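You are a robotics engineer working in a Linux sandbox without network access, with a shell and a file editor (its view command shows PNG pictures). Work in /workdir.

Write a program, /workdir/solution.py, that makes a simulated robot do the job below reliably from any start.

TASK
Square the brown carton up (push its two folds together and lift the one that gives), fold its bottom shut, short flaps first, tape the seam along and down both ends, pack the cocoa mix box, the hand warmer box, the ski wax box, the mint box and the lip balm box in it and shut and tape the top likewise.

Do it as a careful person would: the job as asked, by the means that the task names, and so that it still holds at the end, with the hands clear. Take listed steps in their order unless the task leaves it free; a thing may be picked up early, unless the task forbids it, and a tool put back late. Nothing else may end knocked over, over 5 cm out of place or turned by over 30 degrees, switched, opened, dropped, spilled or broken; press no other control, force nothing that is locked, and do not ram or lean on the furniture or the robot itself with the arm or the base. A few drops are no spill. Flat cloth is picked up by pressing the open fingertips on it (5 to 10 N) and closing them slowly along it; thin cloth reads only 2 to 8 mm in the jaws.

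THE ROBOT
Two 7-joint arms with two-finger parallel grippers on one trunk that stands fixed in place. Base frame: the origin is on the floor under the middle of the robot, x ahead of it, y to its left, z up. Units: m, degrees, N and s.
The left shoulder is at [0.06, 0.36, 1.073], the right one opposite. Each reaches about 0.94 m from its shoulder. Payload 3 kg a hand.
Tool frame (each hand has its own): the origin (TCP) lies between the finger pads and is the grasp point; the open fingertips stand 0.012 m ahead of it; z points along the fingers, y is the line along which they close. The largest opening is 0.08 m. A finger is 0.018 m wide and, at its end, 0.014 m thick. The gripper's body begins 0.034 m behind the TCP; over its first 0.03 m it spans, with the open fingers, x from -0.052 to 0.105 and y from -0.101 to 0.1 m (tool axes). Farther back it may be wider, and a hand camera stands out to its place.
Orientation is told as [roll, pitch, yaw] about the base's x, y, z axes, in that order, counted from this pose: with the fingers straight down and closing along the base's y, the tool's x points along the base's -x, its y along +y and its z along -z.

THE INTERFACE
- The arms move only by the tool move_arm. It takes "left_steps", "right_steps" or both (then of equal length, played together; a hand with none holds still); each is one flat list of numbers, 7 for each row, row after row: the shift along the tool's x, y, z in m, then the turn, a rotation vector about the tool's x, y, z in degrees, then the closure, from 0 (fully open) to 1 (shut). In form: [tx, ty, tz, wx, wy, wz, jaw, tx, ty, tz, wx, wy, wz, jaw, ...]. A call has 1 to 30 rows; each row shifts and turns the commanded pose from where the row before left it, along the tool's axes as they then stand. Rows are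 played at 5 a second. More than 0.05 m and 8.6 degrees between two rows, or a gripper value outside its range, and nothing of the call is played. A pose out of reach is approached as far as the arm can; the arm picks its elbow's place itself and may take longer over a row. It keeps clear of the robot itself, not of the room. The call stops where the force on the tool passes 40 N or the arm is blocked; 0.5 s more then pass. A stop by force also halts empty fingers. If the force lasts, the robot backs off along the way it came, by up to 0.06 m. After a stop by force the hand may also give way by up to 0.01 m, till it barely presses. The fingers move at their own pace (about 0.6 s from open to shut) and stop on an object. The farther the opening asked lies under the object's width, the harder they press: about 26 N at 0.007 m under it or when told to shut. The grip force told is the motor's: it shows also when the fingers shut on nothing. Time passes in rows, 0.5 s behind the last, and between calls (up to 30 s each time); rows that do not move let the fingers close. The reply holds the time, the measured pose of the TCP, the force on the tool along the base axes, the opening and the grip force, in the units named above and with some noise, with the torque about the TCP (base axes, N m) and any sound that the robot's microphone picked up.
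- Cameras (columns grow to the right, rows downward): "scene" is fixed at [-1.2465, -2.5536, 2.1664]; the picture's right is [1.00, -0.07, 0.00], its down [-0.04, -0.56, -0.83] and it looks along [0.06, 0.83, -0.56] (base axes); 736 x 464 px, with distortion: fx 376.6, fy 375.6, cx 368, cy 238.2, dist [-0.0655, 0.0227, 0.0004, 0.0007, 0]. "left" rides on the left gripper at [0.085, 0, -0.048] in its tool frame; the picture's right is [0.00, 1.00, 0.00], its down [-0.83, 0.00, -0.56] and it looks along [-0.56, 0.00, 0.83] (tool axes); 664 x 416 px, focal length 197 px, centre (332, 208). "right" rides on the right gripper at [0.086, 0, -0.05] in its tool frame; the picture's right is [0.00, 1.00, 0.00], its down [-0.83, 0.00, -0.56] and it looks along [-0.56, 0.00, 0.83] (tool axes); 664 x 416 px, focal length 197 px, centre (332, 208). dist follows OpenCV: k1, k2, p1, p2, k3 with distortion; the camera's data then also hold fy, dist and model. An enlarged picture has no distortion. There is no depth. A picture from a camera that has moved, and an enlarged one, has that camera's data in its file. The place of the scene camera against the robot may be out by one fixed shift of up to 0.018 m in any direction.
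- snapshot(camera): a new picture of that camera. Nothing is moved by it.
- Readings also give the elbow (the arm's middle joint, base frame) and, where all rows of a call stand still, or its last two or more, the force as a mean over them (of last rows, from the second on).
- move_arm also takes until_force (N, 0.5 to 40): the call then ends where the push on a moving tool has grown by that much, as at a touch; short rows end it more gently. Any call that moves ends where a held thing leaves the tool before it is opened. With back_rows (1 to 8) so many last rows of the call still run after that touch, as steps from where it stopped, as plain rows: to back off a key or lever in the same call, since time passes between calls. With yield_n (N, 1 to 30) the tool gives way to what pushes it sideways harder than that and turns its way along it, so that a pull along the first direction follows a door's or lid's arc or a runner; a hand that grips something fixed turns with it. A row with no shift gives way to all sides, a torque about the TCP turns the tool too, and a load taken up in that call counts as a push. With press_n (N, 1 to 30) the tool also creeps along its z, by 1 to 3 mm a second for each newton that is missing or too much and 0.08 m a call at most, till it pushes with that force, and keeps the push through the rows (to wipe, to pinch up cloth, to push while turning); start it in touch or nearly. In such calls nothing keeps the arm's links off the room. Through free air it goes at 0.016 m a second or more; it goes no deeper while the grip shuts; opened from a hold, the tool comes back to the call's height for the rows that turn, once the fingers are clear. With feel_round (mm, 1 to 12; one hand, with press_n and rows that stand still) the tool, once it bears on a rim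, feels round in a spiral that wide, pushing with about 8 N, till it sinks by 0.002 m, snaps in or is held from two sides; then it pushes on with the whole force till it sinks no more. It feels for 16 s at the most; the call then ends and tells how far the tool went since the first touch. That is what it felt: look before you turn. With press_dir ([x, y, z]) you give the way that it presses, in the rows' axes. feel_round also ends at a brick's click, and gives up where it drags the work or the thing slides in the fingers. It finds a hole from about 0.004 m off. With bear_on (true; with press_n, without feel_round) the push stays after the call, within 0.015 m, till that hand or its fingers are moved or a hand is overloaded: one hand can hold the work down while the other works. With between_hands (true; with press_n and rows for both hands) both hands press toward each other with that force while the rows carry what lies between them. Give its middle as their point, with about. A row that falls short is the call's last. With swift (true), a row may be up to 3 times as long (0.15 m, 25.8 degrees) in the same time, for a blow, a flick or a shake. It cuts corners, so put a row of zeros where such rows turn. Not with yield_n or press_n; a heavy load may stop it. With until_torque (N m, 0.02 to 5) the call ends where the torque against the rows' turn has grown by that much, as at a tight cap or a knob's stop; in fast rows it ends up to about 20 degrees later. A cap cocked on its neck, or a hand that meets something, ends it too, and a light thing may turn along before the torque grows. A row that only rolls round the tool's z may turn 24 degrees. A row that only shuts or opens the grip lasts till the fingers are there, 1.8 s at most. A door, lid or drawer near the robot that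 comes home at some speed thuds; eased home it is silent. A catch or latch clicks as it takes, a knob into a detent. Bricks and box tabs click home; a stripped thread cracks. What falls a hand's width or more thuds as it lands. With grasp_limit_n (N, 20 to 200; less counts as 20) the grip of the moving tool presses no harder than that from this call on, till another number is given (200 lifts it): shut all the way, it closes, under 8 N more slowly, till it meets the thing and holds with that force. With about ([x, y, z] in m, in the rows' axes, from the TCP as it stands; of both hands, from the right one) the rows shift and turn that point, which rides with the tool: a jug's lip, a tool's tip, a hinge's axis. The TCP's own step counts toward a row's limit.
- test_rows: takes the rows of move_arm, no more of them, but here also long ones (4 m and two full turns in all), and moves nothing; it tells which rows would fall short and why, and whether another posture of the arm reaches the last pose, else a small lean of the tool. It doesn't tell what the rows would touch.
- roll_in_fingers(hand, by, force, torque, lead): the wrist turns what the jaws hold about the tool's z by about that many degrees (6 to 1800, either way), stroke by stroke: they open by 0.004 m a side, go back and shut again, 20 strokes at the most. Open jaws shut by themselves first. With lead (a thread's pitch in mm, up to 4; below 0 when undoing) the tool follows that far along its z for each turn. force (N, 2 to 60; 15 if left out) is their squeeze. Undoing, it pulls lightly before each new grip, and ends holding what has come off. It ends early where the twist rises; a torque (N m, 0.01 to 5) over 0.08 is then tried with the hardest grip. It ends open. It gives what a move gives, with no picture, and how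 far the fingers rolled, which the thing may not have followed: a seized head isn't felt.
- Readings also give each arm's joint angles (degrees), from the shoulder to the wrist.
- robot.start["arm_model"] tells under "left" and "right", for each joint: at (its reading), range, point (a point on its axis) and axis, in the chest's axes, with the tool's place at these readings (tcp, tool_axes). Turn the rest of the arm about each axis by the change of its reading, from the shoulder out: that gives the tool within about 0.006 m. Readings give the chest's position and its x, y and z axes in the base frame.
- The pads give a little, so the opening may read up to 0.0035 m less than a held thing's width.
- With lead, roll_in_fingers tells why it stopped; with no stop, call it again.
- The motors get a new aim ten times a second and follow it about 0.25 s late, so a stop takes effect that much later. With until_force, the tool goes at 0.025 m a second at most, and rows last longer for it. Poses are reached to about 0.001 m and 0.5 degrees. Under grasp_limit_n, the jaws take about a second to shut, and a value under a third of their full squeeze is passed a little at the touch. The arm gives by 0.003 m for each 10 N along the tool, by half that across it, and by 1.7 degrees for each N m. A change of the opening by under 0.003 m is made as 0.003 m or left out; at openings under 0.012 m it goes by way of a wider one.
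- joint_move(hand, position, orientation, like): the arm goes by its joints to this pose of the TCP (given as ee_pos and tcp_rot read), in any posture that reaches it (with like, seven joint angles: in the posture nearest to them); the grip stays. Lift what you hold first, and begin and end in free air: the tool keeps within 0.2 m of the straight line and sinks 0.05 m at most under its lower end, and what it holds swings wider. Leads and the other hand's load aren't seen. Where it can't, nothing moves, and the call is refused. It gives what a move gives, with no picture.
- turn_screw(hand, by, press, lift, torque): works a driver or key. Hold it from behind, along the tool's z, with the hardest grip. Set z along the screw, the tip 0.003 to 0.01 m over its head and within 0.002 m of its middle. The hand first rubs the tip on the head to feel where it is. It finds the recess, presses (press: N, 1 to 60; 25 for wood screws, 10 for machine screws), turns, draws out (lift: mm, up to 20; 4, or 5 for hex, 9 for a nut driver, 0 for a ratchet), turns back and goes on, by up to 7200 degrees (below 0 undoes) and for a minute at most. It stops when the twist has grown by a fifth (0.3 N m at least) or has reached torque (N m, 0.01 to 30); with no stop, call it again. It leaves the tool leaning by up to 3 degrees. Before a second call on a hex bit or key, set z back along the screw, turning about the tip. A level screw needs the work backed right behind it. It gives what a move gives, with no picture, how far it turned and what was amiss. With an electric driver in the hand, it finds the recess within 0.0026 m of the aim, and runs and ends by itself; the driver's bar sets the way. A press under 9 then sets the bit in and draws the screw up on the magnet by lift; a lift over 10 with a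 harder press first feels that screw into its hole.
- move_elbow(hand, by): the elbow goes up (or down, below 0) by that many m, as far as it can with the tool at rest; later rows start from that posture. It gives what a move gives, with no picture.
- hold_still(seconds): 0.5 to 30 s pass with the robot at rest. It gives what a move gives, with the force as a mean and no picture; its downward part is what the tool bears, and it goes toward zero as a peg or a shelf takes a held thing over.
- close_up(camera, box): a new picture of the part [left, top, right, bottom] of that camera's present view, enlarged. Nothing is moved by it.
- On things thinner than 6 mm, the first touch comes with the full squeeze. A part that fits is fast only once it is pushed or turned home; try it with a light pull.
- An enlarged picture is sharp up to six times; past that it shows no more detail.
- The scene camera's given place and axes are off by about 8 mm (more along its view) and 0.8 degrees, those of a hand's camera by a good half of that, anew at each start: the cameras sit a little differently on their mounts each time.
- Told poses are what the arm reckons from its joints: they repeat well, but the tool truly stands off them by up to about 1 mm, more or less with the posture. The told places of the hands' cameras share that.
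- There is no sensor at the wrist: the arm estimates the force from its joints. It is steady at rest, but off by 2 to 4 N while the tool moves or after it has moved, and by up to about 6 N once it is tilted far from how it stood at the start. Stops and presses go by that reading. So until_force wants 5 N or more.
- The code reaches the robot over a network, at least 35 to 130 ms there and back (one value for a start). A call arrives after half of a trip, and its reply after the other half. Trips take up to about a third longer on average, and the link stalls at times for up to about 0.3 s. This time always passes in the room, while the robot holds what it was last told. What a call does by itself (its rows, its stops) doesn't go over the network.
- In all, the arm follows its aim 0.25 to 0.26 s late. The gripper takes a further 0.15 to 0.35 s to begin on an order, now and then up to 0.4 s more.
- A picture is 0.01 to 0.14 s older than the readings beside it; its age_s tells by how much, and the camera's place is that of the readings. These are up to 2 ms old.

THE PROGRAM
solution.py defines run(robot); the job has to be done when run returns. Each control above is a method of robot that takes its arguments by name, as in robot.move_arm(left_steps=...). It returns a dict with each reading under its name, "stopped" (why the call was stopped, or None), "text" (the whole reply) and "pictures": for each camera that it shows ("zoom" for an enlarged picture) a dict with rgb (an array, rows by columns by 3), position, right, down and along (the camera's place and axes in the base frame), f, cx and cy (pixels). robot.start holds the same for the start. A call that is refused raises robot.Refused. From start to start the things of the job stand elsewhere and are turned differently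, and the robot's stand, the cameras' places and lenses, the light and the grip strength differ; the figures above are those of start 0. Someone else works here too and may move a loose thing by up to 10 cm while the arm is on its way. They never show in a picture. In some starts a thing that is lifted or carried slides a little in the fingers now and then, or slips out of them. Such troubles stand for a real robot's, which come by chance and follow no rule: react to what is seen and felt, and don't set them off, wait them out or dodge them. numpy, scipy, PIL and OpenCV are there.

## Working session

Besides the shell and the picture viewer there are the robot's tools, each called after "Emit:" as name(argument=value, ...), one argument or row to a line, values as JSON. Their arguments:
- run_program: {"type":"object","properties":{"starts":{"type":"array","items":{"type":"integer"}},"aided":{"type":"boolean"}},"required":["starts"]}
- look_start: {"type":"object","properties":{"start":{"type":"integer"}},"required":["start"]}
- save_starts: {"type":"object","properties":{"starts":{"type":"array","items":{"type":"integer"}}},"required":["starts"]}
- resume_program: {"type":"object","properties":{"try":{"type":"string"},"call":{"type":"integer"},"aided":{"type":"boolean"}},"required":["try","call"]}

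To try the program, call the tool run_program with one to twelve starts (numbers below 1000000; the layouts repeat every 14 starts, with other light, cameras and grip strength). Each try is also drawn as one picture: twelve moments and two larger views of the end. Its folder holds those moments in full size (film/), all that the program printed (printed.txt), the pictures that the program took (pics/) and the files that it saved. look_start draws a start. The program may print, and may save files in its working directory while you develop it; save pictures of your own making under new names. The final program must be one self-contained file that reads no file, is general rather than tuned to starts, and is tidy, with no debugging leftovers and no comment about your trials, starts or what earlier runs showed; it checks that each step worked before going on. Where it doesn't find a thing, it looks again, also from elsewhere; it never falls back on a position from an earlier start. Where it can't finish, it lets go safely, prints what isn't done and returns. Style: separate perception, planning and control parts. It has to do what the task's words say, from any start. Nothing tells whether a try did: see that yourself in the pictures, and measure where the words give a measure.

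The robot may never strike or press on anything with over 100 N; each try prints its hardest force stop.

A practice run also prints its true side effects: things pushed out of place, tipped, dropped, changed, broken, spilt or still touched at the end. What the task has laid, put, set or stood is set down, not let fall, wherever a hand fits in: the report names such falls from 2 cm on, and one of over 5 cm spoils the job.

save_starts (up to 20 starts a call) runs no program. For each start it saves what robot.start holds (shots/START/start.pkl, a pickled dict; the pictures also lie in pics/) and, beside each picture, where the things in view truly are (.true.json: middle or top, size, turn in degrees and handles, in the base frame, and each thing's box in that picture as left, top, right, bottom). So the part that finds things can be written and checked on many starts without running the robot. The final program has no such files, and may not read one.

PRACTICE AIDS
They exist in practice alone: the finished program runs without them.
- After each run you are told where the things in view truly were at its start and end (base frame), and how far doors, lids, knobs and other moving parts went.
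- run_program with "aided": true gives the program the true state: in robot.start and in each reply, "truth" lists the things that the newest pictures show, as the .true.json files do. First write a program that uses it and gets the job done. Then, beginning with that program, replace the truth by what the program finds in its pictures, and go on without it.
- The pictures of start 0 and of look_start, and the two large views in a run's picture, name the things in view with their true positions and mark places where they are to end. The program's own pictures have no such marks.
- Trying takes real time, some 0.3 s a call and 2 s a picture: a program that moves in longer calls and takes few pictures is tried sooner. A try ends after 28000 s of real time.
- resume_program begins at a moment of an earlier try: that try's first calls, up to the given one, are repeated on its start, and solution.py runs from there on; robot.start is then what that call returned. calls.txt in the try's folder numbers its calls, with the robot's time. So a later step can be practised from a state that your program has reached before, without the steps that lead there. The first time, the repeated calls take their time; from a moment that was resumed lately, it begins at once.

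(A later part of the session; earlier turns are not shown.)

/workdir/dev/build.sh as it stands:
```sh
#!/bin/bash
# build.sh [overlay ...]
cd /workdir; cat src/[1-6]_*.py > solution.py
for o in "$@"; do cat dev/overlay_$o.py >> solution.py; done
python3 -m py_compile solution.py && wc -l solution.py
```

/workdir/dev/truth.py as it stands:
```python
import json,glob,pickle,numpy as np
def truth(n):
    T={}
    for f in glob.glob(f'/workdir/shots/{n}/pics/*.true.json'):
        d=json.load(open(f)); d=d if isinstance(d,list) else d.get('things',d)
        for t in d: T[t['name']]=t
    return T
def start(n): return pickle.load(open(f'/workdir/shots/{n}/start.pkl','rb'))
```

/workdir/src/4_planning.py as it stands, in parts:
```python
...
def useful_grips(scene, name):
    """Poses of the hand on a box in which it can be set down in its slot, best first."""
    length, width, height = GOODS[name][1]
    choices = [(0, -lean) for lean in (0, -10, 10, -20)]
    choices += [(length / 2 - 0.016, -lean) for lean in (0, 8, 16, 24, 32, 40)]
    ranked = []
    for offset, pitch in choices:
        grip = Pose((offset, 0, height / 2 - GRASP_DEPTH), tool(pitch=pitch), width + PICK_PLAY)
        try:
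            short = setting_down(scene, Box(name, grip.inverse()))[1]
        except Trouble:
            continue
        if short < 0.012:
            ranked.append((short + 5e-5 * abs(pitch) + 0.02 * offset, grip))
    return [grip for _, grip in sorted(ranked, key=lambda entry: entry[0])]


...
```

```bash
cd /workdir; sed -i 's/FAR_STACK, NEAR_STACK = .*/FAR_STACK, NEAR_STACK = (0.043, -0.008, 27.0), (-0.046, 0.013, 207.0)/; s/for lean in (0, 8, 16, 24, 32, 40)\]/for lean in (0, 10, 18, 25, 31, 37)]/' src/4_planning.py; dev/build.sh log truth; python3 dev/plan_test.py | grep -v -E "^(hand|lip)"
```

```text
1357 solution.py
4.390994071960449
cocoa mix box [0.036 0.    0.014] pitch -25 -> tcp [ 0.051 -0.004  0.077] pitch 5 short -0.002
cocoa mix box [0.036 0.    0.014] pitch -31 -> tcp [ 0.044 -0.008  0.083] pitch 5 short -0.002
cocoa mix box [0.036 0.    0.014] pitch -37 -> tcp [ 0.042 -0.008  0.084] pitch -0 short -0.002
cocoa mix box [0.036 0.    0.014] pitch -18 -> tcp [ 0.053 -0.003  0.077] pitch 10 short 0.000
cocoa mix box [0.036 0.    0.014] pitch -10 -> tcp [ 0.056 -0.001  0.082] pitch 15 short 0.008
ski wax box [0.032 0.    0.01 ] pitch -37 -> tcp [-0.042  0.015  0.076] pitch 5 short -0.002
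ski wax box [0.032 0.    0.01 ] pitch -31 -> tcp [-0.043  0.015  0.079] pitch 10 short 0.002
ski wax box [0.032 0.    0.01 ] pitch -25 -> tcp [-0.049  0.011  0.078] pitch 10 short 0.006
mint box [0.024 0.    0.008] pitch -18 -> tcp [-0.052  0.01   0.081] pitch 10 short -0.002
mint box [0.024 0.    0.008] pitch -25 -> tcp [-0.051  0.011  0.082] pitch 5 short -0.002
mint box [0.024 0.    0.008] pitch -31 -> tcp [-0.046  0.013  0.087] pitch 5 short -0.002
mint box [0.024 0.    0.008] pitch -37 -> tcp [-0.045  0.013  0.087] pitch -0 short -0.002
mint box [0.024 0.    0.008] pitch -10 -> tcp [-0.055  0.009  0.084] pitch 15 short 0.004
mint box [0.    0.    0.008] pitch 20 -> tcp [-0.052  0.01   0.075] pitch 5 short 0.010
0 0.4s cocoa(grasp) [40,0] 0 gap57 tilt0 | ski(grasp) [0,0] 30 gap47 tilt0 | lip(grasp) [0,20] 0 gap32 tilt15
1 0.4s ski(grasp) [0,0] 30 gap47 tilt0 | lip(grasp) [0,0] 60 gap32 tilt30
2 0.3s cocoa(grasp) [20,20] 0 gap57 tilt0 | mint(room) [-20,0] 0 gap32 tilt0 | lip(room) [20,-20] 0 gap27 tilt0
3 1.1s mint(grasp) [80,0] 0 gap0 tilt30 | lip(grasp) [20,0] -30 gap27 tilt0
4 0.3s cocoa(grasp) [-40,40] 0 gap57 tilt30 | mint(room) [0,-40] 0 gap32 tilt0
5 0.7s cocoa(grasp) [0,0] -30 gap57 tilt0 | mint(grasp) [-40,0] -30 gap32 tilt0 | lip(grasp) [-20,0] 0 gap27 tilt15
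6 3.8s mint(grasp) [60,40] 30 gap32 tilt0 | STUCK ['lip balm box']
7 0.3s mint(room) [0,-20] 0 gap32 tilt0 | lip(grasp) [-60,0] 0 gap27 tilt30
8 0.4s lip(grasp) [-20,-20] 30 gap27 tilt0
9 0.7s cocoa(grasp) [-40,120] -30 gap57 tilt30 | ski(grasp) [0,0] 30 gap47 tilt0 | mint(room) [-40,-40] 0 gap32 tilt0
10 0.3s ski(grasp) [40,20] 30 gap47 tilt0
11 0.9s cocoa(grasp) [-40,0] 0 gap57 tilt15 | mint(grasp) [-60,0] 0 gap32 tilt0 | lip(grasp) [0,0] -30 gap32 tilt15
12 0.2s cocoa(grasp) [-60,0] 0 gap56 tilt15
13 0.0s 
```

```bash
cd /workdir; ls; ls src dev; wc -l src/*; cat src/1_geometry.py
```

```text
__pycache__
dev
pics
runs
shots
solution.py
src
start0
v
dev:
base0.py
build.sh
kin.py
last.sh
lay.py
m.py
overlay_log.py
overlay_truth.py
plan_test.py
show.sh
steps.py
t1.py
t2.py
tools.py
truth.py

src:
1_geometry.py
2_shapes.py
3_perception.py
4_planning.py
5_control.py
6_job.py
  141 src/1_geometry.py
  155 src/2_shapes.py
   12 src/3_perception.py
  470 src/4_planning.py
   86 src/5_control.py
  360 src/6_job.py
 1224 total
"""Erects a flat carton, tapes its bottom, packs five boxes in it and tapes its top.

Parts: geometry, the shapes of the things, perception, planning, control, and the job that
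ties them together. Units are metres, degrees, newtons and seconds.
"""

from dataclasses import dataclass, field, replace
from functools import lru_cache
from itertools import product

import cv2
import numpy as np
from scipy.spatial.transform import Rotation


# ======================================================================================
# Geometry
# ======================================================================================

X, Y, Z = np.eye(3)
DOWN = np.diag([-1.0, 1.0, -1.0])  # a tool with its fingers down, closing along y
SIDE = {"left": 1, "right": -1}
CUBE = np.array(list(product((-0.5, 0.5), repeat=3)))


class Trouble(Exception):
    """A step did not go as planned."""


def sin(angle):
    return np.sin(np.radians(angle))


def cos(angle):
    return np.cos(np.radians(angle))


def unit(vector):
    return vector / np.linalg.norm(vector)


def bearing(vector):
    return np.degrees(np.arctan2(vector[1], vector[0]))


def nearest(angle, centre, period=360):
    """The angle that equals the given one but for whole periods and lies nearest centre."""
    return centre + (angle - centre + period / 2) % period - period / 2


def turn(vector):
    """The matrix of a rotation vector."""
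    return cv2.Rodrigues(np.radians(np.asarray(vector, float)))[0]


def turn_vector(matrix):
    return Rotation.from_matrix(matrix).as_rotvec(degrees=True)


def tool(yaw=0.0, pitch=0.0, roll=0.0):
    """A hand's orientation. With a positive pitch its camera sinks and its fingers lead."""
    return turn(yaw * Z) @ turn(-pitch * Y) @ turn(roll * X) @ DOWN


def swing_and_twist(orientation):
    """A hand's orientation as a tilt from straight down and a turn about its fingers."""
    axis = np.cross(-Z, orientation[:, 2])
    length = np.linalg.norm(axis)
    swing = axis / max(length, 1e-9) * bearing((-orientation[2, 2], length))
    return swing, bearing((turn(-swing) @ orientation @ DOWN)[:, 0])


class Pose:
    """A place p and an orientation R; for a hand also the gap of its jaws (None: as it is)."""

    def __init__(self, p=(0, 0, 0), R=np.eye(3), gap=None):
        self.p, self.R, self.gap = np.array(p, float), R, gap

    def __matmul__(self, other):
        if isinstance(other, Pose):
            return Pose(self.p + self.R @ other.p, self.R @ other.R, other.gap)
        return self.p + np.asarray(other) @ self.R.T

    def __add__(self, shift):
        return Pose(self.p + shift, self.R, self.gap)

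    @property
    def yaw(self):
        return bearing(self.R[:, 0])

    def inverse(self):
        return Pose(-self.p @ self.R, self.R.T)

    def with_gap(self, gap):
        return Pose(self.p, self.R, gap)

    def toward(self, goal, share):
        return Pose(self.p + share * (goal.p - self.p),
                    self.R @ turn(share * turn_vector(self.R.T @ goal.R)),
                    self.gap if goal.gap is None else goal.gap)

    def apart(self, other):
        """The distance and the angle to another pose."""
        return np.linalg.norm(other.p - self.p), np.linalg.norm(turn_vector(self.R.T @ other.R))


def level(x=0.0, y=0.0, z=0.0, yaw=0.0):
    return Pose((x, y, z), turn(yaw * Z))


class Block:
    """A cuboid, given by the pose of its middle and its size."""

    def __init__(self, pose, size):
        self.pose, self.size = pose, np.array(size, float)

    @classmethod
    def spanning(cls, *ranges):
        return cls(Pose(np.mean(ranges, axis=1)), np.ptp(ranges, axis=1))

    def placed(self, frame):
        return Block(frame @ self.pose, self.size)

    def corners(self):
        return self.pose @ (CUBE * self.size)

    def surface(self, spacing=0.008):
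        axes = [np.linspace(-0.5, 0.5, int(np.ceil(s / spacing)) + 1) for s in self.size]
        grid = np.stack(np.meshgrid(*axes), axis=-1).reshape(-1, 3)
        return self.pose @ (grid[np.abs(grid).max(axis=1) > 0.499] * self.size)

    def distance(self, points):
        """From each point to the block; negative inside it."""
        beyond = np.abs((points - self.pose.p) @ self.pose.R) - self.size / 2
        return np.linalg.norm(np.maximum(beyond, 0), axis=1) + np.minimum(beyond.max(axis=1), 0)


def clearance(points, blocks):
    return min((block.distance(points).min() for block in blocks), default=np.inf)
```

```bash
cd /workdir; cat src/2_shapes.py src/3_perception.py
```

```text
# ======================================================================================
# Shapes: the hand and the things of the job
# ======================================================================================

FULL_GAP = 0.08
TIP = 0.012  # the fingertips stand this far ahead of the TCP
FINGER_HALF = 0.009

CARD = 0.004
INNER_LENGTH, INNER_WIDTH = 0.2195, 0.1505
LONG_HINGE, SHORT_HINGE = 0.0505, 0.047  # from the carton's middle, along its tube
FLAP = 0.076
FLAT_SKEW = 88.0
LEFT, RIGHT, FAR, NEAR = range(4)  # the flaps of the upper end of a standing carton
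LONG_FLAPS, SHORT_FLAPS = [LEFT, RIGHT], [FAR, NEAR]

GOODS = {  # in packing order
    "cocoa mix box": ("blue", (0.105, 0.052, 0.036)),
    "hand warmer box": ("orange", (0.100, 0.052, 0.036)),
    "ski wax box": ("yellow", (0.095, 0.045, 0.028)),
    "mint box": ("green", (0.080, 0.046, 0.024)),
    "lip balm box": ("red", (0.075, 0.040, 0.022)),
}

GUN_AXIS_HEIGHT = 0.029  # of the gun's middle plane when it lies on the table
ROLL_CENTRE, ROLL_RADIUS, ROLL_WIDTH = np.array([-0.106, 0.0595, 0]), 0.0535, 0.048
HANDLE = Block.spanning((-0.295, -0.163), (0.0215, 0.0435), (-0.015, 0.015))
GUN_HEAD = Block.spanning((-0.165, 0.012), (-0.012, 0.113), (-0.029, 0.029))


def finger_points(gap):
    """Points along the edges of both fingers, in the tool frame."""
    points = []
    for back in np.linspace(0, 0.046, 13):
        thickness = np.interp(back, [0.015, 0.032], [0.0145, 0.0265])
        half = FINGER_HALF + back / 30
        points += [(x * half, y * (gap / 2 + outer), TIP - back)
                   for x, y, outer in product((-1, 1), (-1, 1), (0, thickness))]
    return np.array(points)


@lru_cache(maxsize=None)
def palm_points():
    """Points on the hand's body, rear block, camera and wrist, in the tool frame."""
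    blocks = [(Block.spanning((-0.02, 0.02), (-0.102, 0.102), (-0.1, -0.034)), 0.011),
              (Block.spanning((-0.055, -0.02), (-0.016, 0.016), (-0.083, -0.047)), 0.012),
              (Block(Pose((0.0935, 0, -0.0688), turn(-25 * Y)), (0.028, 0.044, 0.025)), 0.012),
              (Block.spanning((0.02, 0.08), (-0.016, 0.016), (-0.09, -0.064)), 0.016),
              (Block.spanning((-0.05, 0.05), (-0.055, 0.055), (-0.26, -0.11)), 0.04)]
    return np.vstack([block.surface(spacing) for block, spacing in blocks])


def hand_points(pose):
    return pose @ np.vstack([finger_points(pose.gap), palm_points()])


@dataclass(frozen=True)
class Box:
    """One of the goods. Its pose is that of its middle, with x along its length."""
    name: str
    pose: Pose

    @property
    def size(self):
        return np.array(GOODS[self.name][1])

    def blocks(self):
        return [Block(self.pose, self.size)]

    def parts(self):
        return [(GOODS[self.name][0], self.blocks()[0].corners())]


@dataclass(frozen=True)
class Gun:
    """The tape gun. Its pose is that of its roller, with x pointing away from the handle."""
    pose: Pose
    name = "tape gun"

    def blocks(self):
        return [HANDLE.placed(self.pose), GUN_HEAD.placed(self.pose)]

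    def parts(self):
        roll = [ROLL_CENTRE + (ROLL_RADIUS * cos(a), ROLL_RADIUS * sin(a), z * ROLL_WIDTH)
                for a in range(0, 360, 12) for z in (-0.5, 0.5)]
        return [("roll", self.pose @ roll), ("red", self.pose @ HANDLE.corners())]


@dataclass(frozen=True)
class Carton:
    """The carton. Its pose lies on the table under its middle, x pointing off the robot.

    It is "flat", "lying" on a short wall with its tube along x, or "standing" with its long
    walls along x. Flaps are 0 in line with their wall and 90 when shut; the first four are
    those of the upper (or farther) end.
    """
    pose: Pose
    stance: str
    skew: float = 0.0
    flaps: np.ndarray = field(default_factory=lambda: np.zeros(8))
    name = "carton"

    def _panels(self):
        """The long walls, the short walls and the flaps, about the middle."""
        leaning = turn(self.skew * X) @ Z
        long, short, tube = {"flat": (Y, leaning, X), "lying": (leaning, Y, X),
                             "standing": (X, turn(self.skew * Z) @ Y, Z)}[self.stance]
        pairs = ((long, INNER_LENGTH, short, INNER_WIDTH, LONG_HINGE),
                 (short, INNER_WIDTH, long, INNER_LENGTH, SHORT_HINGE))
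        walls, flaps = [], [None] * 8
        for index, (pair, side) in enumerate(product(pairs, (1, -1))):
            run, length, other, spacing, hinge = pair
            out = side * unit(other - run * (other @ run))
            middle = side * other * spacing / 2 + out * CARD / 2
            walls.append(Block(Pose(middle, np.column_stack([run, out, tube])),
                               (length, CARD, 2 * hinge)))
            for number, end in ((index, tube), (index + 4, -tube)):
                along = end * cos(self.flaps[number]) - out * sin(self.flaps[number])
                axes = np.column_stack([run, np.cross(along, run), along])
                flaps[number] = Block(Pose(middle + end * hinge + along * FLAP / 2, axes),
                                      (length - CARD, CARD, FLAP))
        return walls + flaps

    @property
    def middle(self):
        return self.pose + Z * -min(p.corners()[:, 2].min() for p in self._panels())

    def blocks(self):
        panels = self._panels()
        middle = self.pose + Z * -min(p.corners()[:, 2].min() for p in panels)
        return [panel.placed(middle) for panel in panels]

    def parts(self):
        return [("brown", block.corners()) for block in self.blocks()]

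    def bent(self, numbers, angles):
        flaps = self.flaps.copy()
        flaps[numbers] = angles
        return replace(self, flaps=flaps)


@dataclass
class Scene:
    """What is known of the table and of the things on it."""
    table: float
    carton: Carton
    gun: Gun
    loose: dict  # the boxes on the table, by name
    packed: dict = field(default_factory=dict)

    def blocks(self, without=()):
        things = [self.carton, self.gun, *self.loose.values(), *self.packed.values()]
        return [b for thing in things if thing.name not in without for b in thing.blocks()]


# ======================================================================================
# Perception
# ======================================================================================

class Eyes:
    def __init__(self, robot):
        self.robot = robot

    def look(self, *hands):
        return [self.robot.snapshot(camera=hand)["pictures"][hand] for hand in hands]
```

```bash
cd /workdir; cat src/4_planning.py
```

```text
# ======================================================================================
# Planning: paths are lists of hand poses, by hand
# ======================================================================================

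SHOULDER = np.array([0.06, 0.36, 1.073])
WORK_PLACE = (0.66, -0.06)  # where both arms can work on the carton
WORK_YAW = -15.0
WORK_AREA = ((0.555, 0.92), (-0.5, 0.42))  # x and y within which boxes may be laid
SPREAD = -68.0  # about where the long flaps stay once they have been spread

# Two stacks of boxes, askew so that the fingers find room: middle and yaw in the carton.
FAR_STACK, NEAR_STACK = (0.043, -0.008, 27.0), (-0.046, 0.013, 207.0)
STACKS = dict(zip(GOODS, (FAR_STACK, FAR_STACK, NEAR_STACK, NEAR_STACK, NEAR_STACK)))
PICK_PLAY, RELEASE_PLAY = 0.022, 0.008  # of the jaws round a box
GRASP_DEPTH = 0.004  # of the TCP under a box's top


def placed(frame, paths):
    return {hand: [frame @ pose for pose in path] for hand, path in paths.items()}


def part(paths, start, stop=None):
    return {hand: path[start:stop] for hand, path in paths.items()}


def work_pose(table):
    return level(*WORK_PLACE, table, WORK_YAW)


# ---- Reach and ways through free air ----

def wrist_twist(hand, orientation):
    """The twist of an orientation, within the turn that this hand's last joint has."""
    return nearest(swing_and_twist(orientation)[1], -45 * SIDE[hand])


def in_reach(hand, pose):
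    fingers = pose.R[:, 2]
    arm = pose.p - 0.207 * fingers - SHOULDER * (1, SIDE[hand], 1)
    along = arm @ fingers
    stretch = np.hypot(along, np.linalg.norm(arm - along * fingers) - 0.088)
    last_joint = SIDE[hand] * (wrist_twist(hand, pose.R) - bearing(arm))
    outward = fingers @ unit(arm * (1, 1, 0))  # the wrist cannot bend far up close to the robot
    return outward < stretch < 0.712 and -203 < last_joint < 112


def transit(scene, starts, twists, goals, load=None):
    """Up, across and down again, as low as is safe. A load is given in the tool frame."""
    ends = {hand: (swing_and_twist(starts[hand].R)[0], swing_and_twist(goal.R)[0],
                   twists[hand], wrist_twist(hand, goal.R)) for hand, goal in goals.items()}
    count = 1 + int(max(max(starts[hand].apart(goals[hand])[0] / 0.035,
                            np.hypot(np.linalg.norm(s1 - s0), t1 - t0) / 7)
                        for hand, (s0, s1, t0, t1) in ends.items()))
    blocks = scene.blocks(without=[load.name] if load else [])
    carried = [block.surface(0.02) for block in load.blocks()] if load else []
    paths = {}
    for hand, (s0, s1, t0, t1) in ends.items():
        start, goal = starts[hand], goals[hand]
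        gap = start.gap if goal.gap is None else goal.gap
        way = [Pose(start.p + k * (goal.p - start.p),
                    turn(s0 + k * (s1 - s0)) @ tool(t0 + k * (t1 - t0)), gap)
               for k in np.linspace(0, 1, count + 1)]
        clouds = [np.vstack([hand_points(pose), *(pose @ c for c in carried)]) for pose in way]
        for floor in scene.table + np.arange(0.075, 0.3, 0.025):
            lifts = [max(floor - cloud[:, 2].min(), 0) * Z for cloud in clouds]
            if clearance(np.vstack([c + up for c, up in zip(clouds, lifts)]), blocks) > 0.025:
                break
        way = [pose + up for pose, up in zip(way, lifts)]
        paths[hand] = [way[0].with_gap(None), *way[1:], goal]
    return paths


def parked(hand, table):
    return Pose((0.56, WORK_PLACE[1] + 0.34 * SIDE[hand], table + 0.34), tool(), FULL_GAP)


def carton_viewpoints(carton):
    """Both hands above the carton, one to each side of it."""
    frame = level(*carton.pose.p, WORK_YAW / 2)
    return {hand: frame @ Pose((0.02, 0.17 * side, 0.36), tool(0, -15, -12 * side), FULL_GAP)
            for hand, side in SIDE.items()}


def viewpoint_over(point, height):
    """The nearer hand, and a pose from which it looks down on a point."""
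    hand = "left" if point[1] > WORK_PLACE[1] else "right"
    return hand, Pose((np.clip(point[0], 0.55, 0.74), point[1], height), tool(), FULL_GAP)


# ---- Squaring the carton up and turning it over ----

def squaring_start(carton):
    """The fingers come down beside both folds; the right ones then push the carton home."""
    left = Pose((0, 0.198, 0.014), tool(-90), 0.04)
    right = Pose((0, -0.203, 0.015), turn(20 * X) @ tool(-90), 0.04)
    return placed(carton.pose, {"left": [left + 0.08 * Z, left, left],
                                "right": [right + 0.08 * Z, right, right + 0.03 * Y]})


def squaring(carton, left, right):
    """From the hands' poses at the folds: lift the right fold and fold past square; then
    ease back to square; then leave."""
    left, right = carton.pose.inverse() @ left, carton.pose.inverse() @ right
    hinge = np.array([0, left.p[1] - 0.234, 0.003])

    def folds(opening, lift, left_tilt, right_tilt, play, shift):
        at_left = hinge + 0.222 * (Y * cos(lift) + Z * sin(lift)) + shift * Y
        at_right = hinge + 0.151 * (Z * sin(opening - lift) - Y * cos(opening - lift)) + shift * Y
        across = unit(at_left - at_right)
        return (Pose(at_left + play * across, turn(-left_tilt * X)),
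                Pose(at_right + (0.003 - play) * across, turn(right_tilt * X)))

    def follow(keys):
        keys = np.array(keys)
        steps = [folds(*(a + (b - a) * k / 4)) for a, b in zip(keys, keys[1:]) for k in range(1, 5)]
        return {"left": [fold @ hold_left for fold, _ in steps],
                "right": [fold @ hold_right for _, fold in steps]}

    hold_left = folds(2, 0, 0, 20, 0, 0)[0].inverse() @ left.with_gap(None)
    hold_right = folds(2, 0, 0, 20, 0.003, 0)[1].inverse() @ right.with_gap(None)
    over = follow([(2, 0, 0, 20, 0, 0), (2, 0, 0, 20, -0.005, 0), (15, 0, 0, 20, -0.006, 0),
                   (30, 0, 0, 20, -0.006, 0), (50, 0, 0, 15, -0.004, 0), (70, 14, 15, 20, 0, 0),
                   (90, 25, 28, 22, 0, 0), (120, 40, 35, 25, 0, 0), (133, 48, 42, 32, 0, 0)])
    back = follow([(133, 48, 42, 32, 0, 0), (133, 48, 42, 32, 0, 0.06), (120, 52, 32, 36, 0, 0.06),
                   (105, 58, 14, 42, 0, 0.06), (92, 66, 0, 48, 0, 0.06), (84, 74, 0, 54, 0, 0.06)])
    left, right = back["left"][-1], back["right"][-1]
    back["left"] += [left] * 8
    back["right"] += [right + -0.002 * k * Y for k in range(1, 9)]
    leave = {"left": [left + 0.04 * Y, left + 0.08 * Y],
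             "right": [right + (0, -0.04, 0.02), right + (0, -0.07, 0.12)]}
    squared = Carton(carton.pose + carton.pose.R @ Y * (hinge[1] - 0.0155), "lying")
    return [placed(carton.pose, paths) for paths in (over, back, leave)], squared


def wall_grip(frame, spot, roll, slant, reach):
    """Both hands' fingertips on the long walls, each at reach from the carton's middle."""
    up = turn(roll * Y) @ Z
    poses = {}
    for hand, side in SIDE.items():
        fingers = -side * Y * cos(slant) - up * sin(slant)
        back = up * cos(slant) - side * Y * sin(slant)
        axes = np.column_stack([back, np.cross(fingers, back), fingers])
        out = reach + TIP * cos(slant) + FINGER_HALF * sin(slant)
        poses[hand] = frame @ Pose(np.add(spot, side * out * Y), axes, 0.06)
    return poses


def turning_over(carton, table):
    """Grip the carton by its long walls, tip it a quarter turn away from the robot and set
    it down at the work place. Gives the stages with their step lengths, and the result."""
    flaps, bottom_shut = carton.flaps, carton.flaps.max() > 45
    if carton.stance == "standing":
        result = Carton(work_pose(table) @ Pose(0.015 * X), "lying", 0, flaps)
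        spot, roll, slants = (-0.035, 0, 0.012), -45, (8, 8)
    else:
        result = Carton(work_pose(table), "standing", 0, np.roll(flaps, 4))
        spot, roll, slants = (((-0.033, 0, 0.04), -85, (8, 15)) if bottom_shut
                              else ((0, 0, 0.055), -85, (5, 8)))
    touch = INNER_WIDTH / 2 + CARD
    squeeze = touch - 0.0095
    start = upright = carton.middle
    if carton.stance == "lying":
        upright = replace(carton, skew=0).middle
        upright += upright.R @ Y * INNER_LENGTH / 2 * sin(carton.skew)
        start = start @ Pose(R=turn(carton.skew * X))
    high, end = table + 0.19, result.middle
    raised, over = (pose + (high - pose.p[2]) * Z for pose in (upright, end))
    end = end @ Pose(0.001 * Z, turn(90 * Y))

    def grips(frames, reach, shares):
        poses = [wall_grip(frame, spot, roll, np.interp(share, (0, 1), slants), reach)
                 for frame, share in zip(frames, shares)]
        return {hand: [pose[hand] for pose in poses] for hand in SIDE}

    shares = np.linspace(0, 1, 11)
    swing = [raised.toward(over, k) @ Pose(R=turn(90 * k * Y)) for k in shares]
    stages = [(grips([start + 0.03 * Z], touch + 0.055, [0]), 0.02),
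              (grips([start], touch + 0.015, [0]), 0.012),
              (grips([start], touch, [0]), 0.005),
              (grips([start], squeeze, [0]), 0.002),
              (grips([upright], squeeze, [0]), 0.004),
              (grips(swing, squeeze, shares), 0.015),
              (grips([end], squeeze, [1]), 0.008),
              (grips([end], touch + 0.02, [1]), 0.004),
              (grips([end + 0.05 * Z], touch + 0.07, [1]), 0.02)]
    return stages, result


# ---- Folding the flaps of the upper end ----

def long_hinge(side):
    return np.array([0, side * (INNER_WIDTH + CARD) / 2, LONG_HINGE]), -side * Y


def short_hinge(side):
    return np.array([side * (INNER_LENGTH + CARD) / 2, 0, SHORT_HINGE]), -side * X


def on_flap(hinge, angle, radius, orientation, gap, face=1, finger=0):
    """The pose in which the fingers (or just one, by its side) bear on a flap at a radius
    from its hinge: on its outer face, or with face -1 on its inner one."""
    point, inward = hinge
    along = Z * cos(angle) + inward * sin(angle)
    normal = face * (Z * sin(angle) - inward * cos(angle))
    points = finger_points(gap)
    if finger:
        points = points[points[:, 1] * finger > 0]
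    tip = points[points[:, 2] > TIP - 1e-4].mean(axis=0)
    points = (points - tip) @ orientation.T
    sunk = (points[radius + points @ along < FLAP] @ normal).min()
    return Pose(point + radius * along + (CARD / 2 - sunk) * normal - orientation @ tip,
                orientation, gap)


def spreading(carton):
    """Each hand straddles a long flap and bends it outward, to make room for the hands."""
    keys = [(0, 30, 0.055), (-15, 30, 0.055), (-30, 30, 0.055), (-45, 25, 0.052), (-60, 20, 0.05),
            (-75, 10, 0.045), (-90, 0, 0.04), (-105, 0, 0.04), (-120, 0, 0.04), (-130, 0, 0.04)]
    paths = {}
    for (hand, side), now in zip(SIDE.items(), carton.flaps[LONG_FLAPS]):
        def at(angle, lean, radius):
            return on_flap(long_hinge(side), angle, radius, tool(roll=-side * lean), FULL_GAP,
                           face=-1, finger=-side)
        way = [at(*key) for key in keys]
        entry = way[0] + -side * (0.008 + FLAP * sin(max(now, 0))) * Y
        paths[hand] = [entry + (0, 0.02 * side, 0.08), entry + 0.05 * Z, entry, *way,
                       way[-1] + 0.12 * Z]
    return placed(carton.middle, paths)


def folding_short(carton):
    """The left hand folds the near short flap and the right hand the far one."""
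    keys = [(0, 0.055), (15, 0.055), (30, 0.055), (45, 0.052), (60, 0.048), (75, 0.04),
            (90, 0.036), (108, 0.036)]
    paths = {}
    for hand, end, pitch, now in (("left", -1, 30, carton.flaps[NEAR]),
                                  ("right", 1, 0, carton.flaps[FAR])):
        way = [on_flap(short_hinge(end), angle, radius, tool(pitch=pitch), 0.02)
               for angle, radius in keys]
        entry = way[0] + end * (0.012 - FLAP * sin(min(now, 0))) * X
        paths[hand] = [entry + 0.07 * Z, entry, *way, way[-1] + 0.1 * Z]
    return placed(carton.middle, paths)


def holding_short(carton):
    """The right hand's open fingers hold both short flaps down: over, down, and away."""
    down = Pose((0, -0.02, SHORT_HINGE + CARD / 2 + TIP - 0.004),
                turn(8 * X) @ tool(90), FULL_GAP)
    way = [down + 0.075 * Z, down, down + (0, -0.01, 0.085), down + (0, -0.15, 0.1)]
    return placed(carton.middle, {"right": way})


def folding_long(carton, hand):
    """Shut fingers come under a spread long flap, fold it and press it down; then away."""
    side = SIDE[hand]
    keys = np.array([(-90, 48, 0.064), (-60, 55, 0.06), (-15, 55, 0.06), (45, 55, 0.049),
                     (75, 60, 0.044), (100, 60, 0.042)])
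    first = np.clip(carton.flaps[LEFT if side > 0 else RIGHT] - 8, -88, -15)
    way = [on_flap(long_hinge(side), angle, np.interp(angle, keys[:, 0], keys[:, 2]),
                   tool(roll=-side * np.interp(angle, keys[:, 0], keys[:, 1])), 0.0)
           for angle in np.linspace(first, 100, 14)]
    entry = way[0] + 0.035 * side * Y
    path = [entry + (0, 0.02 * side, 0.07), entry, *way, way[-1] + (0, 0.04 * side, 0.06)]
    return placed(carton.middle, {hand: path})


def holding_seam(carton):
    """The left hand's two fingers shut both long flaps at the seam's near end."""
    top = np.array([-0.075, 0, LONG_HINGE + CARD / 2 + TIP * cos(40) + FINGER_HALF * sin(40)])
    keys = ((0.1, 0.08), (0.045, 0.08), (0.03, 0.07), (0.015, 0.06), (0.005, 0.055),
            (-0.008, 0.055))
    way = [Pose(top + height * Z, tool(pitch=40), gap) for height, gap in keys]
    return placed(carton.middle, {"left": way})


def holding_beside_seam(carton):
    """From there the left hand goes over to holding the carton beside the seam; then away."""
    start = carton.middle.inverse() @ holding_seam(carton)["left"][-1]
    down = on_flap(long_hinge(1), 90, 0.022, tool(roll=-55), 0.0)
    way = [start + (-0.01, 0, 0.05), (start + (0, 0.12, 0.06)).with_gap(0.0),
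           down + (0, 0.05, 0.04), down + 0.015 * Z, down + -0.006 * Z, down + (0, 0.03, 0.08)]
    return placed(carton.middle, {"left": way})


# ---- Taping ----

def gun_grasp(gun):
    """On the handle, just behind the roll, on which the hand's body comes to rest."""
    return gun.pose @ Pose((-0.178, HANDLE.pose.p[1], -0.012), tool(pitch=10), 0.048)


def taping(carton):
    """Poses of the gun, by stage, each with its step length.

    A key is the roller's distance beyond an end of the seam, its height over the seam and
    the gun's slope. The tape starts low on the far wall and is cut low on the near one.
    """
    middle = carton.middle

    def way(end, keys, aside=0.0):
        corner = np.array([end * (INNER_LENGTH / 2 + CARD), aside, LONG_HINGE + CARD / 2 + 0.0035])
        return [middle @ Pose(corner + (along, 0, height), turn(slope * Y) @ turn(90 * X))
                for along, height, slope in keys]

    return {
        "ready": (way(1, [(0.035, 0.1, 100)], aside=-0.25), 0.03),
        "over": (way(1, [(0.035, 0.08, 100)]), 0.03),
        "behind": (way(1, [(0.035, -0.05, 100)]), 0.012),
        "stick": (way(1, [(0.007, -0.05, 100)]), 0.003),
        "far end": (way(1, [(0.007, 0, 100), (0.006, 0.008, 97), (0, 0.014, 92),
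                            (-0.008, 0.016, 85), (-0.015, 0.014, 80), (-0.02, 0.01, 75),
                            (-0.03, 0.008, 75), (-0.09, 0.008, 75)]), 0.005),
        "seam": (way(-1, [(0.06, 0.008, 65), (0.01, 0.008, 52)]), 0.008),
        "near end": (way(-1, [(0, 0.009, 48), (-0.006, 0.008, 44), (-0.01, 0.003, 40),
                              (-0.01, -0.004, 36), (-0.007, -0.012, 33), (-0.006, -0.02, 30),
                              (-0.006, -0.05, 30)]), 0.005),
        "cut": (way(-1, [(-0.006, -0.05, 46), (-0.006, -0.05, 52)]), 0.005),
        "off": (way(-1, [(-0.05, -0.05, 52), (-0.05, 0.08, 52)]), 0.012),
        "away": (way(-1, [(-0.05, 0.13, 52)], aside=-0.25), 0.03),
    }


# ---- Packing ----

def slot(scene, name):
    """Where the middle of a box's underside is to go; x points to the nearer end wall."""
    x, y, yaw = STACKS[name]
    floor = scene.carton.pose @ level(x, y, 2 * CARD - 0.001, yaw)
    stack = [box for box in scene.packed.values() if STACKS[box.name] == STACKS[name]]
    if not stack:
        return floor
    return Pose(stack[-1].pose @ (stack[-1].size[2] / 2 * Z), floor.R)


def setting_down(scene, held):
    """The best pose in which to let go of a box held at a pose in the tool frame, with how
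    far it would then still be above its slot.

    The hand is wider than the carton and stops at its rim. A box that has to go deeper is
    therefore tilted, so that one end touches down, and settles about that edge.
    """
    target = slot(scene, held.name)
    length, width, height = held.size
    panels = scene.carton.blocks()
    walls = panels[:4] + [panels[4 + number] for number in SHORT_FLAPS]
    others = [b for box in scene.packed.values() for b in box.blocks()]
    other_stack = [b for b in others if b.distance(target.p[None] - 0.002 * Z)[0] > 0.012]
    skin = held.blocks()[0].surface(0.012)
    options = []
    for pitch in (10, 5, 15, 0, 20):
        box = Pose(R=tool(pitch=pitch)) @ held.pose
        end = -1 if box.R[2, 0] > 0 else 1
        edge = box @ (end * length / 2, 0, -height / 2)
        pose = target @ Pose(end * length / 2 * X - edge, tool(pitch=pitch), width + RELEASE_PLAY)
        if clearance(pose @ skin, walls + other_stack) < 0.001:
            continue
        cloud = hand_points(pose)
        for short in np.arange(-0.002, 0.045, 0.002):
            way = np.vstack([cloud + (short + up) * Z for up in (0, 0.025, 0.05)])
            if clearance(way, walls + others) > 0.004:
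                tilt = np.degrees(np.arcsin(abs(box.R[2, 0])))
                options.append((short + tilt * 4e-5, pose + short * Z, short))
                break
    if not options:
        raise Trouble(f"there is no way to lower the {held.name} into the carton")
    return min(options, key=lambda option: option[0])[1:]


def useful_grips(scene, name):
    """Poses of the hand on a box in which it can be set down in its slot, best first."""
    length, width, height = GOODS[name][1]
    choices = [(0, -lean) for lean in (0, -10, 10, -20)]
    choices += [(length / 2 - 0.016, -lean) for lean in (0, 10, 18, 25, 31, 37)]
    ranked = []
    for offset, pitch in choices:
        grip = Pose((offset, 0, height / 2 - GRASP_DEPTH), tool(pitch=pitch), width + PICK_PLAY)
        try:
            short = setting_down(scene, Box(name, grip.inverse()))[1]
        except Trouble:
            continue
        if short < 0.012:
            ranked.append((short + 5e-5 * abs(pitch) + 0.02 * offset, grip))
    return [grip for _, grip in sorted(ranked, key=lambda entry: entry[0])]


def is_free(scene, box, hand, pose, blocks, margin):
    """Whether a hand can come straight down to a pose at a box, and stays over the work."""
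    if not all(in_reach(hand, pose + up * Z) for up in (0, 0.16)):
        return False
    cloud = hand_points(pose)
    farthest = max(WORK_AREA[0][1], box.blocks()[0].corners()[:, 0].max() + 0.015)
    return (cloud[:, 2].min() > scene.table + 0.002
            and (cloud[:, 0] - 0.25 * (cloud[:, 2] - scene.table)).max() < farthest
            and all(clearance(cloud + up * Z, blocks) > margin for up in (0, 0.03, 0.06, 0.1)))


def hand_for(box):
    return "left" if box.pose.p[1] > WORK_PLACE[1] else "right"


def grasping(scene, box, grips, margin=0.004):
    """The best free grasp of a box, as the hand's pose and the box turned to suit it."""
    blocks = scene.blocks(without=[box.name])
    for grip, half_turn in product(grips, (0, 180)):
        pose = box.pose @ level(yaw=half_turn)
        if is_free(scene, box, hand_for(box), pose @ grip, blocks, margin):
            return pose @ grip, replace(box, pose=pose)
    return None


# ---- Sliding a box to where it is out of the way and can be grasped ----

def fingers_on(scene, box, goal, blocks):
    """A hand's poses with its fingertips on a box, where that lies and at a goal."""
    length, width, height = box.size
    for pitch, yaw in product((0, 15, 30, 40), (90, 270, 60, 120, 240, 300, 0, 180, 30, 150, 210, 330)):
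        span = min(length / max(abs(sin(yaw)), 1e-3), width / max(abs(cos(yaw)), 1e-3))
        grip = Pose((height / 2 + TIP * cos(pitch) + FINGER_HALF * sin(pitch)) * Z,
                    tool(yaw, pitch), max(span - 0.048, 0.0))
        grip += np.multiply(grip.p - grip @ (FINGER_HALF * (pitch > 0), 0, TIP), (1, 1, 0))
        way = [box.pose.toward(goal, share) @ grip for share in (0, 0.5, 1)]
        twists = [wrist_twist(hand_for(box), pose.R) for pose in way]
        if np.ptp(twists) < 100 and all(is_free(scene, box, hand_for(box), pose, blocks, 0.008)
                                        for pose in way):
            return way[0], way[-1]
    return None


def sliding(scene, box, is_good):
    """The shortest free slide of a box to a place that is good, or None."""
    blocks = scene.blocks(without=[box.name])
    skin = Block(Pose(), box.size).surface(0.012)
    room = min(clearance(box.pose @ skin, blocks) - 0.001, 0.008)
    shifts = np.arange(-0.24, 0.25, 0.02)
    moves = sorted(product(shifts, shifts, (0, 30, -30, 60, -60, 90)),
                   key=lambda move: np.hypot(move[0], move[1]) + 0.0008 * abs(move[2]))
    (near, far), (right, left) = WORK_AREA
    for x, y, yaw in moves:
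        goal = (box.pose @ level(yaw=yaw)) + (x, y, 0)
        points = goal @ skin
        (x0, y0, _), (x1, y1, _) = points.min(axis=0), points.max(axis=0)
        if x0 < near or x1 > far or y0 < right or y1 > left or clearance(points, blocks) < 0.012:
            continue
        way = [box.pose.toward(goal, share) @ skin for share in np.linspace(0, 1, 12)]
        if clearance(np.vstack(way), blocks) > room and is_good(replace(box, pose=goal)):
            poses = fingers_on(scene, box, goal, blocks)
            if poses:
                return poses
    return None


def packing_scene(scene, name):
    """The scene as it will be when a box's turn to be packed has come."""
    carton = Carton(work_pose(scene.table), "standing").bent([4, 5, 6, 7], 90)
    future = Scene(scene.table, carton.bent(LONG_FLAPS, SPREAD), scene.gun, dict(scene.loose))
    for earlier in list(GOODS)[:list(GOODS).index(name)]:
        box = future.loose.pop(earlier)
        future.packed[earlier] = replace(box, pose=slot(future, earlier) + box.size[2] / 2 * Z)
    return future


def needed_room(scene):
    """Points just over the table that the hands and the carton will pass through."""
    fingers = [hand_points(pose) for path in squaring_start(scene.carton).values()
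               for pose in path[1:]]
    footprint = Block(work_pose(scene.table), (0.3, 0.2, 0.02)).surface(0.015)
    points = np.vstack([*fingers, footprint])
    return points[points[:, 2] < scene.table + 0.06]
```

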